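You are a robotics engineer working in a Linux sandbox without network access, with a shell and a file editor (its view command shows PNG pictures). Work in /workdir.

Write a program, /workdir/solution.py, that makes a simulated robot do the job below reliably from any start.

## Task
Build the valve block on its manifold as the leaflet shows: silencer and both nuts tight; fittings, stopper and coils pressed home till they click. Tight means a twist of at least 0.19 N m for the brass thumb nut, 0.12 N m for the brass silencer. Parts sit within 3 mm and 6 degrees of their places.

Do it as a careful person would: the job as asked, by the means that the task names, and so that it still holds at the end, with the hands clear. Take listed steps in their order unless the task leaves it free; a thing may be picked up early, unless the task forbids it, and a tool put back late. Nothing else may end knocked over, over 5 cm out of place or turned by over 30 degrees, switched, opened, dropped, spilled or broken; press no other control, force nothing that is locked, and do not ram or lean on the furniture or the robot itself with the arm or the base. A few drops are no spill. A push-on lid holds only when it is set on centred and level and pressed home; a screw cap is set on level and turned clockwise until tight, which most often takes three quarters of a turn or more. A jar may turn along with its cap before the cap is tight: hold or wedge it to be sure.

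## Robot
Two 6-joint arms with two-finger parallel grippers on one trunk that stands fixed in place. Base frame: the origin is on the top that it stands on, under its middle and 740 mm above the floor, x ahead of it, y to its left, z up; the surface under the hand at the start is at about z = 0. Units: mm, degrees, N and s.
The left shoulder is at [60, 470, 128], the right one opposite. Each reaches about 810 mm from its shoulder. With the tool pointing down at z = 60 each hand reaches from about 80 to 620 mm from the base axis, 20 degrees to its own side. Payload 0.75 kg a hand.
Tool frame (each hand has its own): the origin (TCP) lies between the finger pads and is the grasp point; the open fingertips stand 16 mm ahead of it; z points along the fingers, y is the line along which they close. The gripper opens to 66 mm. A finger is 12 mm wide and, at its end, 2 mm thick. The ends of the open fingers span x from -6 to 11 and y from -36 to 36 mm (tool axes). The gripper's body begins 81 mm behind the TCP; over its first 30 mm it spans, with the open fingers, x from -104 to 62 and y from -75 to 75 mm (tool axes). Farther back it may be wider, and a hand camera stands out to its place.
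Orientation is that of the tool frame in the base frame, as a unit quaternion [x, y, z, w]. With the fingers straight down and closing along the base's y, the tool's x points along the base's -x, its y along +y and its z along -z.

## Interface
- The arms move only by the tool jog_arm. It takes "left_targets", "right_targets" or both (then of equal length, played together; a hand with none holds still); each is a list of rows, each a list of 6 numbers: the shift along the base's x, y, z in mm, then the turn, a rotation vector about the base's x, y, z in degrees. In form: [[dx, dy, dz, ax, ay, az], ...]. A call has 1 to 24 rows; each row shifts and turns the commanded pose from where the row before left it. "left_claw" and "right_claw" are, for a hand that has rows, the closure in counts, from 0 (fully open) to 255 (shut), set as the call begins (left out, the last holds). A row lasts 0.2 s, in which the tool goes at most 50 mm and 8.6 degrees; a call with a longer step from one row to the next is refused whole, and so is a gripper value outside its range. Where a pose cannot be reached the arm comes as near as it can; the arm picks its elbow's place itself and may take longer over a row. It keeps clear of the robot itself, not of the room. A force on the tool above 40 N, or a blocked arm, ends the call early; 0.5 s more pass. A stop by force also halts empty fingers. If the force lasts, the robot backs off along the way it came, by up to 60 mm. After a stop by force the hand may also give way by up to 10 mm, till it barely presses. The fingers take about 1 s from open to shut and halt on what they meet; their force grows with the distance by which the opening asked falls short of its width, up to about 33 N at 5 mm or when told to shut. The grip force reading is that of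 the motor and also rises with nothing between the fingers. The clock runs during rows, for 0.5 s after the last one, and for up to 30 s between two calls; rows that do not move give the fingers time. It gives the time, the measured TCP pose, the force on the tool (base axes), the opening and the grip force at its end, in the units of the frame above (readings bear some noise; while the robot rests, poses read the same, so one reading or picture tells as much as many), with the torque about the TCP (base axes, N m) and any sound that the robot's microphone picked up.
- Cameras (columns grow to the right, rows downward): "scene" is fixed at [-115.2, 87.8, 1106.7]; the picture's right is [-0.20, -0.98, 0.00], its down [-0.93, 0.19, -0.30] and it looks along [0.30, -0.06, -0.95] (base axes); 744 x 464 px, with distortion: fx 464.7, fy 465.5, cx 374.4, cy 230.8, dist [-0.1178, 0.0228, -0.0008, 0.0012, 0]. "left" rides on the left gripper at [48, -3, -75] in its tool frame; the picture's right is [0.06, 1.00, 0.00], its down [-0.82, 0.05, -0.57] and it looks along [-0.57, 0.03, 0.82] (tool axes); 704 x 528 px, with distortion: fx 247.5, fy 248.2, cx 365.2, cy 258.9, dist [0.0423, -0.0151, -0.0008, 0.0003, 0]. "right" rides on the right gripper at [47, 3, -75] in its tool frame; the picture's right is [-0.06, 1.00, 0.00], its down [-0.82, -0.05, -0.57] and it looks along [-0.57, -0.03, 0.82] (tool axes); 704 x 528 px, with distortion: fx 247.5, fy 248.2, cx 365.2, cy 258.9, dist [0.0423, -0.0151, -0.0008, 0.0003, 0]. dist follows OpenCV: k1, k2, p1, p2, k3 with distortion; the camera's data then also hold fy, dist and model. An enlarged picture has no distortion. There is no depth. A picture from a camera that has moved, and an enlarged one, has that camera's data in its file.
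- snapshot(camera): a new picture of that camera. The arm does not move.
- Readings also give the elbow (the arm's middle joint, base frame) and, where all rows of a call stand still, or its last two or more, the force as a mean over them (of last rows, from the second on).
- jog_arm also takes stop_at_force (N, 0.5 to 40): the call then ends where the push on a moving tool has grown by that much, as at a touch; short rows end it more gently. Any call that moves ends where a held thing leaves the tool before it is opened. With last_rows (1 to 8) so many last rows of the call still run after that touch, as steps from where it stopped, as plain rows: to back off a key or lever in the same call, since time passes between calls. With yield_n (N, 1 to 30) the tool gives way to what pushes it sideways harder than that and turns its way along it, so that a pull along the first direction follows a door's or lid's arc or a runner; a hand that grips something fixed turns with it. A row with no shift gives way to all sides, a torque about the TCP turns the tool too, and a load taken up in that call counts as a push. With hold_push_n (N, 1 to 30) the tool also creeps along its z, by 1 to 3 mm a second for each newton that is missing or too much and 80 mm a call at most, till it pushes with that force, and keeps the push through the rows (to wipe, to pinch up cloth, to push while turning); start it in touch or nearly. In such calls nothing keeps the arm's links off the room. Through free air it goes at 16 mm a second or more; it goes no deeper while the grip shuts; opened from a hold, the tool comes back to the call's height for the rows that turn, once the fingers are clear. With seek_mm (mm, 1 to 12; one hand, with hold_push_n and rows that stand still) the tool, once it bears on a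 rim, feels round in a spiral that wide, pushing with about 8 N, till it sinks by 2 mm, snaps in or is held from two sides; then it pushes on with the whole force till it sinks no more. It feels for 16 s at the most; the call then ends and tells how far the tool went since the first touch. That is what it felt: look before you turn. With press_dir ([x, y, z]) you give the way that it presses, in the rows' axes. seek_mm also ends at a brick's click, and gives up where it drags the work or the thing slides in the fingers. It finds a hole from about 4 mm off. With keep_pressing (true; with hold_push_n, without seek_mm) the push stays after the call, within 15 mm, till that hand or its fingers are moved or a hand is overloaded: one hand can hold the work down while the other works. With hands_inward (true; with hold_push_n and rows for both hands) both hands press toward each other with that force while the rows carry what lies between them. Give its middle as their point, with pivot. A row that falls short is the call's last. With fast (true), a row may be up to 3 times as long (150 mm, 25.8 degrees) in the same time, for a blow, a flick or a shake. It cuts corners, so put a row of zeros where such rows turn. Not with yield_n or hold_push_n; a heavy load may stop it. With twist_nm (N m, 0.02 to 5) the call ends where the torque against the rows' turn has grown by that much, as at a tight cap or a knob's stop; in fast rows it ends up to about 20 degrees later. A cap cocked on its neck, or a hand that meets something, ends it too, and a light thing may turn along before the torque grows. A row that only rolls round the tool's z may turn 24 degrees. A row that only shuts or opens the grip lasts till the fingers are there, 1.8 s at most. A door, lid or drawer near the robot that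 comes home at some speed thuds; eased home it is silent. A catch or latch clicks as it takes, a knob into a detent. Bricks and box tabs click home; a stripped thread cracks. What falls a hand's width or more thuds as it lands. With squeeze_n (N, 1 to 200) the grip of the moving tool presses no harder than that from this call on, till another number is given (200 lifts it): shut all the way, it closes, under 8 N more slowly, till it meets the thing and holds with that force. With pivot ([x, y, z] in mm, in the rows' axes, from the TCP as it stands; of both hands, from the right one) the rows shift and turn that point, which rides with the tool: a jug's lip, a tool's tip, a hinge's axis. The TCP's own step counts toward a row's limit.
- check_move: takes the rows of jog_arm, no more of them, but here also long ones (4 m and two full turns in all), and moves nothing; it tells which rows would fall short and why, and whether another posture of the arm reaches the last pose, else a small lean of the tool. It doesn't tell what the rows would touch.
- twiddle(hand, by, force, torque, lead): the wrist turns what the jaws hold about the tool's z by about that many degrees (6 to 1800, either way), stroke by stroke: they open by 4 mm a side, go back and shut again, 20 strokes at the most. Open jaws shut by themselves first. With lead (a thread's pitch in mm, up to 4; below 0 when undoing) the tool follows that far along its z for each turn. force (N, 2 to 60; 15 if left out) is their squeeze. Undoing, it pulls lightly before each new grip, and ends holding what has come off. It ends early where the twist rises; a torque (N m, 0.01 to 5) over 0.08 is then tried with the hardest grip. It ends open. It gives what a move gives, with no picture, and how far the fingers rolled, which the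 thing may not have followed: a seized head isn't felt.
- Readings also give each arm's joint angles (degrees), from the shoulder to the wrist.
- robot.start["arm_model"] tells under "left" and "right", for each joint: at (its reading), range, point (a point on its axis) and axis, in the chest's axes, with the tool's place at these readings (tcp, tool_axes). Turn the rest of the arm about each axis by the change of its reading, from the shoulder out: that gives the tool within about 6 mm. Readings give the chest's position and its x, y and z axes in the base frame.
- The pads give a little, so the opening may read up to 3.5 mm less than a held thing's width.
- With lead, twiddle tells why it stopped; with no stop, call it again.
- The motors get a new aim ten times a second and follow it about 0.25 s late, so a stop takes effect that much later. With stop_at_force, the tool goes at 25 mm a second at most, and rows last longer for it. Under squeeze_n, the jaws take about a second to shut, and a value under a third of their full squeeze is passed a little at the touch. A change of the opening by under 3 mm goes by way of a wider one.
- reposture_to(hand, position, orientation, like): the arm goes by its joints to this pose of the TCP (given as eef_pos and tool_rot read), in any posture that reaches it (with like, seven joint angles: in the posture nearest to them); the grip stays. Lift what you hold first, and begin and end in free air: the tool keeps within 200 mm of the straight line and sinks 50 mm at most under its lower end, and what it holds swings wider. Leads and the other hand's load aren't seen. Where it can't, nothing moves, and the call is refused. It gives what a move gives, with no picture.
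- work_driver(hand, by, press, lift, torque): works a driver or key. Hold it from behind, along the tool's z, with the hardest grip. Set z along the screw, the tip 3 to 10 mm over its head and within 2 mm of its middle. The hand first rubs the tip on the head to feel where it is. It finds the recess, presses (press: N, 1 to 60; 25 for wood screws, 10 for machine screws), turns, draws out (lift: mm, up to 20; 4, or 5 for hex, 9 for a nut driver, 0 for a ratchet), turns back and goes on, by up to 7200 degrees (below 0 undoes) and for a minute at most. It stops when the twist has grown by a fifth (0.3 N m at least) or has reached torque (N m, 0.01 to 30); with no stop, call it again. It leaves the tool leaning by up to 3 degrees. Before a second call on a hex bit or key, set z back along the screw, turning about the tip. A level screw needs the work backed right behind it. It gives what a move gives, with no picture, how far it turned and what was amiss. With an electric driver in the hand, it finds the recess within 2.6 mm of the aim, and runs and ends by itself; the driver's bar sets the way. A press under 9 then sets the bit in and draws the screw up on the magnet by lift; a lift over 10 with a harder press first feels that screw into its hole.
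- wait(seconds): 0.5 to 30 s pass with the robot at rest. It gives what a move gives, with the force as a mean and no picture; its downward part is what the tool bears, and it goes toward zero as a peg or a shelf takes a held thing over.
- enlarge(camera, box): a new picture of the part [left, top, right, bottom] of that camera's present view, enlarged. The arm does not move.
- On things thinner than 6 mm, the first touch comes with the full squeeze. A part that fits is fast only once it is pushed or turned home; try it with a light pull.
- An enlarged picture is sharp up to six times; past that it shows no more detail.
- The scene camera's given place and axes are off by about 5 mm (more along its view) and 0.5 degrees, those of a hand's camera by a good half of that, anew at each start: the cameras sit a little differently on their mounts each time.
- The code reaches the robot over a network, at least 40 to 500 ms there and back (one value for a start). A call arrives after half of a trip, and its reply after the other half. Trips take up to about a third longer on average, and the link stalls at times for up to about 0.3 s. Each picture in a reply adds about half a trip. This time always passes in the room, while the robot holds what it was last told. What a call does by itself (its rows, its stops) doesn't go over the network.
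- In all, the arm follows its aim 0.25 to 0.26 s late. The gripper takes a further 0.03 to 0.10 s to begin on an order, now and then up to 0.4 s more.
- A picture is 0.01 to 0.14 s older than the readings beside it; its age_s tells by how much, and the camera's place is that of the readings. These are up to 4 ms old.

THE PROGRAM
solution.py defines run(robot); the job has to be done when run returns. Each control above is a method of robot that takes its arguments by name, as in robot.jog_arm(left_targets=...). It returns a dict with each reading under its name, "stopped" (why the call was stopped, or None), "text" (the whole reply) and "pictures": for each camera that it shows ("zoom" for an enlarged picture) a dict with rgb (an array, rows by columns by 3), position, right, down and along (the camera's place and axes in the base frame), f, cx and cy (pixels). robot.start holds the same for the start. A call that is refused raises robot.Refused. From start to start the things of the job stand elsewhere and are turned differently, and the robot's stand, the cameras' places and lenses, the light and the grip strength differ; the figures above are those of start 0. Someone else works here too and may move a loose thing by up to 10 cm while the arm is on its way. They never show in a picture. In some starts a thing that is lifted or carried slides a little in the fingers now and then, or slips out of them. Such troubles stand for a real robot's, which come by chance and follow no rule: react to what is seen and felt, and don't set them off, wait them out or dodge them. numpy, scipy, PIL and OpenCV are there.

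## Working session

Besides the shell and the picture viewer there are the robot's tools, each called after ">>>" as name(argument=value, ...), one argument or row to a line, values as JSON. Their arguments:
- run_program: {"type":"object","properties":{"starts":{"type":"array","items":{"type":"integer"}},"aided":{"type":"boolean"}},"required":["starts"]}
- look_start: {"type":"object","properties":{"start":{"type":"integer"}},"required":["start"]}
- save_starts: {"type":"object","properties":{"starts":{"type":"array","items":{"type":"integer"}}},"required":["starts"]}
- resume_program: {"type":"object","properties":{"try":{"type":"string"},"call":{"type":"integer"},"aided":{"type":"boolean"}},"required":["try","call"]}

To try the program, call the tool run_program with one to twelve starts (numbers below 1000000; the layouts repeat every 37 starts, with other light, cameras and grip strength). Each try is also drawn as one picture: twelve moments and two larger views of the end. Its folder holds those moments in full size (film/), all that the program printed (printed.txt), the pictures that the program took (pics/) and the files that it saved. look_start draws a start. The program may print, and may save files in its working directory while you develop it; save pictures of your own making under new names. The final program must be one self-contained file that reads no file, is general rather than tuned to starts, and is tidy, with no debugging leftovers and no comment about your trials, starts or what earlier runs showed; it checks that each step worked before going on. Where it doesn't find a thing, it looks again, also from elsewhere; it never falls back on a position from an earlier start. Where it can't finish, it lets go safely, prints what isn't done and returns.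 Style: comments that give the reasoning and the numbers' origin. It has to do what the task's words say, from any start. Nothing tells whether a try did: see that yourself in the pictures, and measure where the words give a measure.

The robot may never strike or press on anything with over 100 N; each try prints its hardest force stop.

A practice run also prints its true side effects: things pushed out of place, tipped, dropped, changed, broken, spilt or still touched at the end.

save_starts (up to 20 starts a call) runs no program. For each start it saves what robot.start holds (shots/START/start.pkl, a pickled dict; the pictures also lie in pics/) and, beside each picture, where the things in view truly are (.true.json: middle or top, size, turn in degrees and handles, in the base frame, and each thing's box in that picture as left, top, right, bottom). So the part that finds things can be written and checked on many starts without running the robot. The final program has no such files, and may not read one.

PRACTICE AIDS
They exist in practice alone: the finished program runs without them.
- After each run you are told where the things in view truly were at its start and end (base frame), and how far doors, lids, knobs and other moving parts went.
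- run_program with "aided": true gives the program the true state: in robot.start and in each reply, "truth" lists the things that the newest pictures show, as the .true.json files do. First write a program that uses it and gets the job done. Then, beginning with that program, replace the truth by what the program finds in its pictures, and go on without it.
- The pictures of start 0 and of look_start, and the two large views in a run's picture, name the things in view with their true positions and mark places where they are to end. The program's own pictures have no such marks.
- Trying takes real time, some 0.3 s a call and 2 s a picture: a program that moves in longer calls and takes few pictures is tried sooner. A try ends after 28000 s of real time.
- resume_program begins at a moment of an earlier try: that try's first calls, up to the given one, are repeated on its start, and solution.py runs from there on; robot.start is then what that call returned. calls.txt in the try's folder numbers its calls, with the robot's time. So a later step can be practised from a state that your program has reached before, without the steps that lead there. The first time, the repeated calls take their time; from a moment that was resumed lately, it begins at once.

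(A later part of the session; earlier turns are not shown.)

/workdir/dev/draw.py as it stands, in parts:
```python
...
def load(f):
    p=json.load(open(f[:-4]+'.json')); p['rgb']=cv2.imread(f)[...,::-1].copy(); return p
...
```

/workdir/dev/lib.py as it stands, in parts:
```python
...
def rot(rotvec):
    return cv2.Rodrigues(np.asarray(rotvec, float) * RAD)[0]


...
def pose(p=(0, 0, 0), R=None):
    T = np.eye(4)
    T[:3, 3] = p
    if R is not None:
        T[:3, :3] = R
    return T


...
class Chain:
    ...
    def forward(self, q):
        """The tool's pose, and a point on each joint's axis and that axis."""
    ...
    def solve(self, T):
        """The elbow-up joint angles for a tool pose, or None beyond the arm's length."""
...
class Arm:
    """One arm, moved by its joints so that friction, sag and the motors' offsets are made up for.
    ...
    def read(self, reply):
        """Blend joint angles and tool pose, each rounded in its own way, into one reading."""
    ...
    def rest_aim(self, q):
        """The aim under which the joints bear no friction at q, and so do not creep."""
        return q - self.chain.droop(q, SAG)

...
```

View /tmp/m.png

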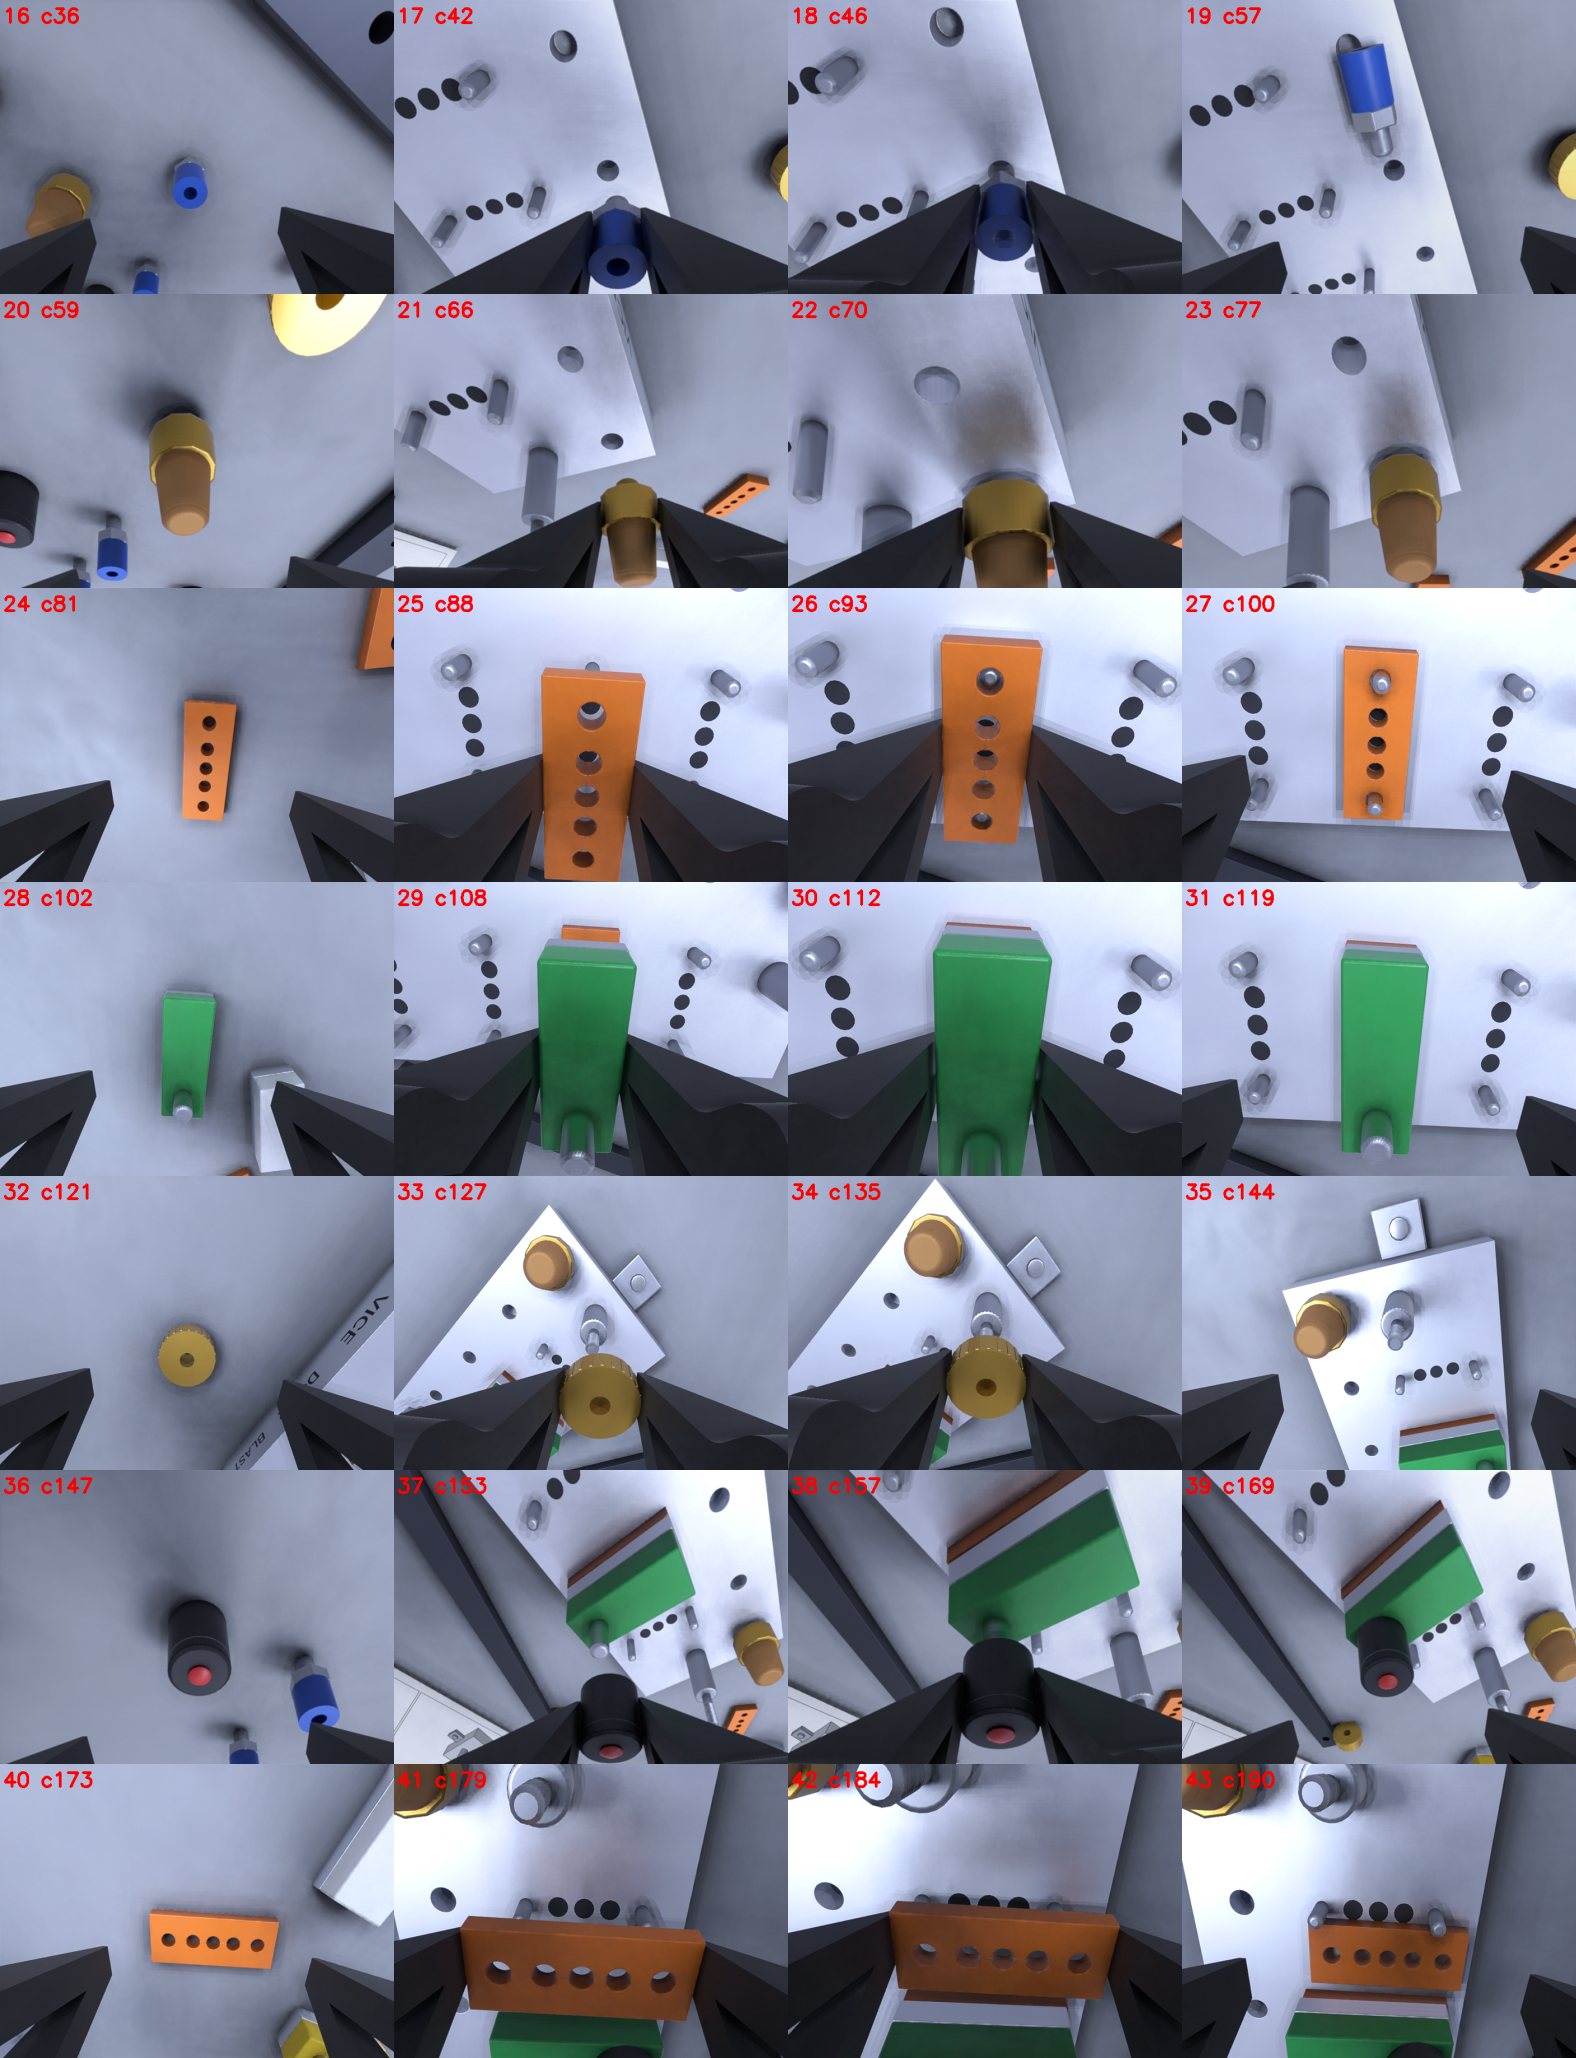

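```bash
cd /workdir/dev; python3 - <<'E'
from draw import *
log=pickle.load(open('/workdir/runs/012_start0/log.pkl','rb'))
class R: start=log[0][2]
for h in ('left','right'):
    a=Arm(R,h);C=a.chain.forward(a.aim)[0];X=[];Y=[]
    for i,(nm,k,r) in enumerate(log):
        if nm=='twiddle' and h=='left': break
        if nm!='jog_arm' or h+'_targets' not in k: continue
        for row in k[h+'_targets']: C=pose(C[:3,3]+row[:3],rot(row[3:])@C[:3,:3])
        a.read(r)
        if r['stopped']: break
        _,P,W=a.chain.forward(a.q);tau=np.r_[np.cross(W,P[4]-P)[:3]@a.force/1000,W[3:]@a.torque]
        d=a.chain.solve(C)-a.rest_aim(a.q)
        if a.force[2]>4.5: print(h,i,a.force,a.torque,'d',d,'tau',tau,'q',a.q.round())
E
```

```text
left 95 [ 1.4 -1.  12.7] [-0.01  0.09  0.01] d [-0.02  1.5   0.93  0.2   0.07  0.07] tau [ 0.22 -5.89 -3.71 -0.07  0.05 -0.01] q [-51. -49.  71.   1.  68. -47.]
left 114 [-3.   1.9 11. ] [-0.25  0.05 -0.04] d [-0.07  1.59  0.84  0.35  0.29 -0.05] tau [-0.55 -5.7  -2.76 -0.17 -0.17  0.03] q [-51. -50.  70.   2.  70. -48.]
left 133 [-6.5  5.5  9.9] [-0.01  0.03  0.04] d [-0.02  1.23  0.5   0.11 -0.43  0.28] tau [-0.28 -5.59 -1.98 -0.04  0.01 -0.04] q [-45. -65.  85.  -0.  70.   4.]
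left 134 [-3.4  1.7  6.8] [-0.13 -0.08  0.03] d [-0.04  0.94  0.83  0.18 -0.03  0.14] tau [-0.49 -3.45 -1.58 -0.04 -0.15 -0.03] q [-45. -65.  84.  -0.  70.   4.]
left 136 [-0.8  0.5 12.9] [ 0.05 -0.01  0.07] d [ 0.01  1.32  1.31  0.06 -0.42  0.3 ] tau [-0.09 -5.48 -3.57  0.02  0.03 -0.07] q [-45. -65.  84.  -0.  70.   4.]
right 44 [-1.8 -4.7  5.5] [-0.15  0.08 -0.01] d [-0.23  0.94  0.39  0.01 -0.17 -0.19] tau [-0.16 -3.78 -1.58  0.01  0.17  0.  ] q [ 66. -28.  30.  -3.  81. -10.]
right 45 [-0.5  0.3  6.4] [-0.09  0.04  0.  ] d [-0.22  0.68  0.83  0.19 -0.28 -0.2 ] tau [ 0.33 -3.65 -1.92 -0.    0.1  -0.  ] q [ 66. -27.  30.  -3.  81. -10.]
right 47 [ -5.  -10.6  11.4] [0.05 0.02 0.  ] d [-0.13  1.97  0.96  0.32  0.04 -0.12] tau [ 0.12 -8.   -3.26  0.04 -0.04  0.01] q [ 66. -27.  30.  -3.  81. -10.]
right 48 [ 5.   9.6 25.4] [-0.08  0.19 -0.07] d [-0.14  3.16  1.68  0.29  0.17 -0.16] tau [ -0.35 -13.16  -7.78   0.14   0.15   0.08] q [ 66. -27.  30.  -2.  81. -10.]
right 49 [-3.8 -9.4 30.5] [0.24 0.18 0.  ] d [-0.1   4.38  2.97  0.3  -0.13 -0.16] tau [ -0.25 -18.7   -8.99   0.26  -0.14   0.03] q [ 66. -27.  30.  -2.  81. -10.]
```

```bash
cd /workdir && ls -la src dev tools && wc -l src/*
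```

```text
dev:
total 176
drwxr-xr-x 3 agent agent  4096 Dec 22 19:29 .
drwxr-xr-x 9 agent agent  4096 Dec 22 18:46 ..
drwxr-xr-x 2 agent agent  4096 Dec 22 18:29 __pycache__
-rw-r--r-- 1 agent agent  2395 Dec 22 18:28 base0.py
-rw-r--r-- 1 agent agent   550 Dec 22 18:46 devtools.py
-rw-r--r-- 1 agent agent  1853 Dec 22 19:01 draw.py
-rw-r--r-- 1 agent agent   506 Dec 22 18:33 e1.py
-rw-r--r-- 1 agent agent   761 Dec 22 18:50 e10.py
-rw-r--r-- 1 agent agent   641 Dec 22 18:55 e11.py
-rw-r--r-- 1 agent agent   426 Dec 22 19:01 e12.py
-rw-r--r-- 1 agent agent  1285 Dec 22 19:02 e13.py
-rw-r--r-- 1 agent agent   324 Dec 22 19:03 e14.py
-rw-r--r-- 1 agent agent   318 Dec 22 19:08 e15.py
-rw-r--r-- 1 agent agent  1302 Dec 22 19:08 e16.py
-rw-r--r-- 1 agent agent   387 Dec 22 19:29 e17.py
-rw-r--r-- 1 agent agent   613 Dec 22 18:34 e2.py
-rw-r--r-- 1 agent agent  1707 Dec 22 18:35 e3.py
-rw-r--r-- 1 agent agent   612 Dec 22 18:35 e4.py
-rw-r--r-- 1 agent agent   892 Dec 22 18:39 e5.py
-rw-r--r-- 1 agent agent  1343 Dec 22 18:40 e6.py
-rw-r--r-- 1 agent agent  1394 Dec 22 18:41 e7.py
-rw-r--r-- 1 agent agent  1820 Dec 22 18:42 e8.py
-rw-r--r-- 1 agent agent  1174 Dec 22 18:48 e9.py
-rw-r--r-- 1 agent agent  2319 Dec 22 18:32 geo0.py
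-rw-r--r-- 1 agent agent 50701 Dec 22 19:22 lib.py
-rw-r--r-- 1 agent agent  4074 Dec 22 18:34 v0.py
-rw-r--r-- 1 agent agent  1707 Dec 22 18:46 x1.py
-rw-r--r-- 1 agent agent  1070 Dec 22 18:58 x2.py
-rw-r--r-- 1 agent agent  2617 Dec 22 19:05 x3.py
-rw-r--r-- 1 agent agent  1812 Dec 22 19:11 x4.py
-rw-r--r-- 1 agent agent  5794 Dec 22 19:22 x5.py

src:
total 68
drwxr-xr-x 2 agent agent  4096 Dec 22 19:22 .
drwxr-xr-x 9 agent agent  4096 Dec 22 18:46 ..
-rw-r--r-- 1 agent agent  2420 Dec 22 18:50 a_geometry.py
-rw-r--r-- 1 agent agent 11668 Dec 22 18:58 b_arm.py
-rw-r--r-- 1 agent agent 10038 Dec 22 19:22 c_shapes.py
-rw-r--r-- 1 agent agent 12445 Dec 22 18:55 d_vision.py
-rw-r--r-- 1 agent agent 10929 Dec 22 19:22 e_cell.py
-rw-r--r-- 1 agent agent  3201 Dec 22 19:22 f_plan.py

tools:
total 20
drwxr-xr-x 2 agent agent 4096 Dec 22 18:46 .
drwxr-xr-x 9 agent agent 4096 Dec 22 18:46 ..
-rw-r--r-- 1 agent agent  369 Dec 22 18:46 build.py
-rw-r--r-- 1 agent agent  680 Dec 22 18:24 mont.py
-rw-r--r-- 1 agent agent 1142 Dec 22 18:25 topview.py
   98 src/a_geometry.py
  230 src/b_arm.py
  190 src/c_shapes.py
  229 src/d_vision.py
  217 src/e_cell.py
   68 src/f_plan.py
 1032 total
```

```bash
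cd /workdir && cat src/a_geometry.py src/b_arm.py
```

```text
import itertools

import cv2
import numpy as np
from scipy.ndimage import maximum_filter1d
from scipy.optimize import least_squares
from scipy.spatial import ConvexHull

# ----------------------------------------------------------------------------------------------
# Geometry. Lengths are mm, angles degrees; a pose is a 4x4 matrix.
# ----------------------------------------------------------------------------------------------

RAD = np.pi / 180
EX, EY, EZ = np.eye(3)
DOWN = np.diag([-1.0, 1.0, -1.0])  # the tool pointing straight down, closing along the base's y


class Trouble(Exception):
    """A step did not work; the message says what was seen or felt."""


def vec(*values):
    return np.array(values, float)


def norm(v):
    return float(np.linalg.norm(v))


def unit(v):
    return v / np.maximum(np.linalg.norm(v, axis=-1, keepdims=True), 1e-9)


def rot(rotvec):
    return cv2.Rodrigues(np.asarray(rotvec, float) * RAD)[0]


def turn_of(R):
    return cv2.Rodrigues(np.ascontiguousarray(R[:3, :3]))[0].ravel() / RAD


def quat_matrix(q):
    x, y, z, w = unit(np.asarray(q, float))
    K = np.array([[0, -z, y], [z, 0, -x], [-y, x, 0]])
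    return np.eye(3) + 2 * w * K + 2 * K @ K


def pose(p=(0, 0, 0), R=None):
    T = np.eye(4)
    T[:3, 3] = p
    if R is not None:
        T[:3, :3] = R
    return T


def inv(T):
    return pose(-T[:3, :3].T @ T[:3, 3], T[:3, :3].T)


def carry(T, points):
    return np.asarray(points, float) @ T[:3, :3].T + T[:3, 3]


def shifted(T, shift):
    return pose(T[:3, 3] + shift, T[:3, :3])


def altered(T, change):
    """T after a shift and a turn about its own origin, both given along its own axes."""
    return T @ pose(change[:3], rot(change[3:]))


def change_between(A, B):
    """The change for which altered(A, change) is B."""
    D = inv(A) @ B
    return np.r_[D[:3, 3], turn_of(D)]


def step_between(A, B):
    """The shift and turn from A to B along the outer frame's axes, as in a row of jog_arm."""
    return np.r_[B[:3, 3] - A[:3, 3], turn_of(B[:3, :3] @ A[:3, :3].T)]


def angle_between(a, b):
    return float(np.arccos(np.clip(unit(a) @ unit(b), -1, 1)) / RAD)


def swing(a, b):
    """The smallest rotation that takes direction a to direction b."""
    return rot(unit(np.cross(a, b)) * angle_between(a, b))


def heading(v):
    return float(np.arctan2(v[1], v[0]) / RAD)


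def wrap(angle):
    return (angle + 180) % 360 - 180


# ----------------------------------------------------------------------------------------------
# The arms
# ----------------------------------------------------------------------------------------------

# The joints are waist, shoulder, elbow, forearm roll, wrist pitch and wrist roll. Each acts as a
# spring with dry friction. These figures were measured by comparing commands with readings.
STICK = vec(0.27, 0.54, 0.43, 0.17, 0.14, 0.29)  # degrees by which a moving joint trails
SOFTNESS = vec(0.72, 0.47, 0.43, 2.0, 2.0, 3.0)  # degrees a joint yields per N m
SAG = vec(0.75, 0.53, 0.57) / 300  # degrees per mm of level upper arm / forearm / forearm (elbow)
FLEX = vec(0.0, 0.0, 0.0) / 300  # the same for the bending that the motors do not read
OPEN = 66.0  # the gripper's full opening
TIP = 16.0  # the fingertips stand this far ahead of the TCP


class Chain:
    """Kinematics of an arm with a spherical wrist. Each link lies along its own x axis."""

    AXES = (2, 1, 1, 0, 1, 0)
    TOOL = np.array([[0.0, 0, 1], [0, 1, 0], [-1, 0, 0]])

    def __init__(self, start, hand):
        model = start["arm_model"][hand]
        chest = pose(start["chest position"], np.transpose(start["chest axes"]))
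        real = [0, 1, 3, 4, 5, 6]  # the model's third joint is a dummy
        points = carry(chest, model["point"])[real]
        axes = (np.array(model["axis"]) @ chest[:3, :3].T)[real]
        self.first = chest @ pose(model["tcp"], rot(turn_of(np.transpose(model["tool_axes"]))))
        self.shoulder = points[1]
        self.upper, self.fore = norm(points[2] - points[1]), norm(points[4] - points[2])
        self.palm = norm(self.first[:3, 3] - points[4])
        self.start = self.solve(self.first)
        self.sign = np.sign((self.forward(self.start)[2] * axes).sum(1))
        self.real, self.at = real, np.array(model["at"])[real]
        ends = self.start[:, None] + self.sign[:, None] * (np.array(model["range"])[real] - self.at[:, None])
        self.low, self.high = ends.min(1), ends.max(1)

    def from_readings(self, angles):
        return self.start + self.sign * (np.array(angles)[self.real] - self.at)

    def forward(self, q):
        """The tool's pose, and a point on each joint's axis and that axis."""
        R, p, points, axes = np.eye(3), self.shoulder, [], []
        for axis, angle, length in zip(self.AXES, q, (0, self.upper, self.fore, 0, 0, self.palm)):
            points.append(p)
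            axes.append(R[:, axis])
            R = R @ rot(np.eye(3)[axis] * angle)
            p = p + R[:, 0] * length
        return pose(p, R @ self.TOOL), np.array(points), np.array(axes)

    def jacobian(self, q, point=None):
        """Shift (mm) of a point that rides with the tool, and the tool's turn, per joint degree."""
        T, points, axes = self.forward(q)
        point = T[:3, 3] if point is None else point
        return np.vstack([np.cross(axes, point - points).T * RAD, axes.T])

    def solve(self, T):
        """The elbow-up joint angles for a tool pose, or None beyond the arm's length."""
        wrist = T[:3, 3] - self.palm * T[:3, 2] - self.shoulder
        span = norm(wrist)
        if not abs(self.upper - self.fore) + 1 < span < self.upper + self.fore:
            return None
        waist = heading(wrist)
        lift = np.arccos((self.upper ** 2 + span ** 2 - self.fore ** 2) / (2 * self.upper * span)) / RAD
        shoulder = -np.arcsin(wrist[2] / span) / RAD - lift
        elbow = np.arccos((span ** 2 - self.upper ** 2 - self.fore ** 2) / (2 * self.upper * self.fore)) / RAD
        W = (rot(EZ * waist) @ rot(EY * (shoulder + elbow))).T @ T[:3, :3] @ self.TOOL.T
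        return vec(waist, shoulder, elbow, np.arctan2(W[1, 0], -W[2, 0]) / RAD,
                   np.arccos(np.clip(W[0, 0], -1, 1)) / RAD, np.arctan2(W[0, 1], W[0, 2]) / RAD)

    def droop(self, q, rates):
        """What gravity does to shoulder and elbow: it grows with the links' level lengths."""
        upper, fore = self.upper * np.cos(q[1] * RAD), self.fore * np.cos((q[1] + q[2]) * RAD)
        return vec(0, rates[0] * upper + rates[1] * fore, rates[2] * fore, 0, 0, 0)


class Arm:
    """One arm, moved by its joints so that friction, sag and the motors' offsets are made up for.

    q is what the motors read; aim is what they are told. The true pose is that of q + offset.
    """

    def __init__(self, robot, hand):
        self.robot, self.hand = robot, hand
        self.side = 1 if hand == "left" else -1
        self.chain = Chain(robot.start, hand)
        self.offset = np.zeros(6)
        self.given_mount = inv(self.chain.first) @ camera_pose(robot.start["pictures"][hand])
        self.mount = self.given_mount.copy()
        self.q = self.chain.start.copy()
        self.aim = self.q - self.chain.droop(self.q, SAG)
        self.reply = robot.start
        self.opening = OPEN
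        self.claw = 0
        self.sounds = []
        self.held, self.hold = None, None  # the part in the fingers, and its pose in the tool's frame

    # What the readings say

    def true_pose(self, q=None, offset=None):
        q = self.q if q is None else q
        offset = self.offset if offset is None else offset
        return self.chain.forward(q + offset + self.chain.droop(q, FLEX))[0]

    def joints_for(self, T):
        """The readings at which the tool is truly at T, or None."""
        q = self.chain.solve(T)
        return None if q is None else q - self.offset - self.chain.droop(q, FLEX)

    def margin(self, q):
        """Degrees to the nearest joint limit; a nearly straight elbow or wrist counts as one."""
        if q is None:
            return -1.0
        return min((q - self.chain.low).min(), (self.chain.high - q).min(), q[2] - 14, q[4] - 12)

    def read(self, reply):
        """Blend joint angles and tool pose, each rounded in its own way, into one reading."""
        self.reply = reply
        q = self.chain.from_readings(reply[self.hand + "_joint angles"])
        told = pose(reply[self.hand + "_eef_pos"], quat_matrix(reply[self.hand + "_tool_rot"]))
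        weight = 1 / vec(0.06, 0.06, 0.06, 0.04, 0.04, 0.04)
        A = np.vstack([self.chain.jacobian(q) * weight[:, None], np.eye(6) / 0.03])
        b = np.r_[step_between(self.chain.forward(q)[0], told) * weight, np.zeros(6)]
        self.q = q + np.linalg.lstsq(A, b, rcond=None)[0]
        self.opening = reply[self.hand + "_opening"]
        self.force = np.array(reply[self.hand + "_wrist_force"])
        self.torque = np.array(reply[self.hand + "_ft_torque"])

    def read_camera(self, picture):
        """A picture tells where the arm has crept to since the last reading."""
        self.q = self.chain.solve(camera_pose(picture) @ inv(self.given_mount))

    def load(self):
        """The solids that the hand holds, with their poses in the tool's frame."""
        return [(solid, self.hold) for solid in self.held.shape.solids] if self.held else []

    def find_aim(self):
        """After a call that moved the aim by itself, get it back from the motors' torques."""
        _, points, axes = self.chain.forward(self.q)
        torques = np.r_[np.cross(axes, points[4] - points)[:3] @ self.force / 1000, axes[3:] @ self.torque]
        self.aim = self.q - self.chain.droop(self.q, SAG) - SOFTNESS * torques

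    # Motion

    def rest_aim(self, q):
        """The aim under which the joints bear no friction at q, and so do not creep."""
        return q - self.chain.droop(q, SAG)

    def push_aim(self, q, force, point=None):
        """The extra aim that makes the tool exert this force at a point, and no torque there."""
        return SOFTNESS * (self.chain.jacobian(q, point)[:3].T @ force) / RAD / 1000

    def send(self, aims, **options):
        """Play joint aims, one a row; steps too long for one row are split."""
        rows, before = [], self.aim
        for aim in aims:
            whole = step_between(self.chain.forward(before)[0], self.chain.forward(aim)[0])
            count = int(max(norm(whole[:3]) / 44, norm(whole[3:]) / 7.8)) + 1  # limits: 50 mm, 8.6 deg
            stops = [self.chain.forward(before + (aim - before) * k / count)[0] for k in range(count + 1)]
            rows += [[round(float(v), 3) for v in step_between(a, b)] for a, b in zip(stops, stops[1:])]
            before = aim
        self.aim = before
        calls = -(-len(rows) // 24)
        for part in np.array_split(np.arange(len(rows)), calls):
            self.read(self.robot.jog_arm(**{self.hand + "_targets": [rows[i] for i in part],
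                                            self.hand + "_claw": self.claw}, **options))
            if self.reply["stopped"] or "out of reach" in self.reply["text"]:
                self.find_aim()
                return False
        return True

    def follow(self, path, **options):
        """Go through joint readings in free air. Each joint is led by as much as it will trail."""
        aims, before, lead = [], self.q, np.zeros(6)
        for q in path:
            lead = np.where(abs(q - before) > 0.02, np.sign(q - before), lead)
            aims.append(self.rest_aim(q) + STICK * lead)
            before = q
        start, goal = self.q, path[-1]
        done = self.send(aims + [aims[-1], self.rest_aim(goal)], **options)
        if done:  # a joint that slid a good way shows how far the aim is from what it is taken for
            self.aim = self.aim + 0.4 * (self.q - goal) * (abs(goal - start) > 1.0)
        return done

    def sweep(self, start, goal, pace=40.0):
        """Joint readings from start to goal, pace mm (or 7 degrees) apart."""
        whole = step_between(self.true_pose(start), self.true_pose(goal))
        count = int(np.ceil(max(norm(whole[:3]) / pace, norm(whole[3:]) / 7, abs(goal - start).max() / 10)))
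        return [start + (goal - start) * (k + 1) / count for k in range(count)] or [goal]

    def line(self, T, pace=40.0, start=None):
        """Joint readings along a straight line to the true pose T."""
        start = self.true_pose() if start is None else start
        whole = step_between(start, T)
        count = int(max(norm(whole[:3]) / pace, norm(whole[3:]) / 7)) + 1
        path = [self.joints_for(pose(start[:3, 3] + whole[:3] * k / count, rot(whole[3:] * k / count) @ start[:3, :3]))
                for k in range(1, count + 1)]
        if any(q is None for q in path):
            raise Trouble("a straight move leaves the arm's reach")
        return path

    def trim(self, point, goal, within=0.3, tries=4):
        """Bring a point of the tool (tool axes) over goal with the light wrist joints alone.

        The big joints stick and then jump by a millimetre or two; the wrist's steps are a third of
        that, and a millimetre costs only 0.3 degrees of lean.
        """
        for attempt in range(tries + 1):
            here = carry(self.true_pose(), point)
            miss = (goal - here)[:2]
            if norm(miss) <= within or attempt == tries:
                return norm(miss)
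            J = self.chain.jacobian(self.q + self.offset, here)
            step = np.zeros(6)
            step[3:] = np.linalg.solve(np.vstack([J[:2, 3:], J[5, 3:]]), np.r_[miss, 0])
            step[abs(step) < 0.04] = 0
            self.follow([self.q + step])

    def set_claw(self, opening):
        self.claw = int(round(np.clip(255 * (1 - opening / OPEN), 0, 255)))

    def grip(self, opening, rows=1, **options):
        self.set_claw(opening)
        return self.send([self.aim] * rows, **options)


def camera_pose(picture):
    axes = np.transpose([picture["right"], picture["down"], picture["along"]])
    return pose(picture["position"], rot(turn_of(axes)))
```

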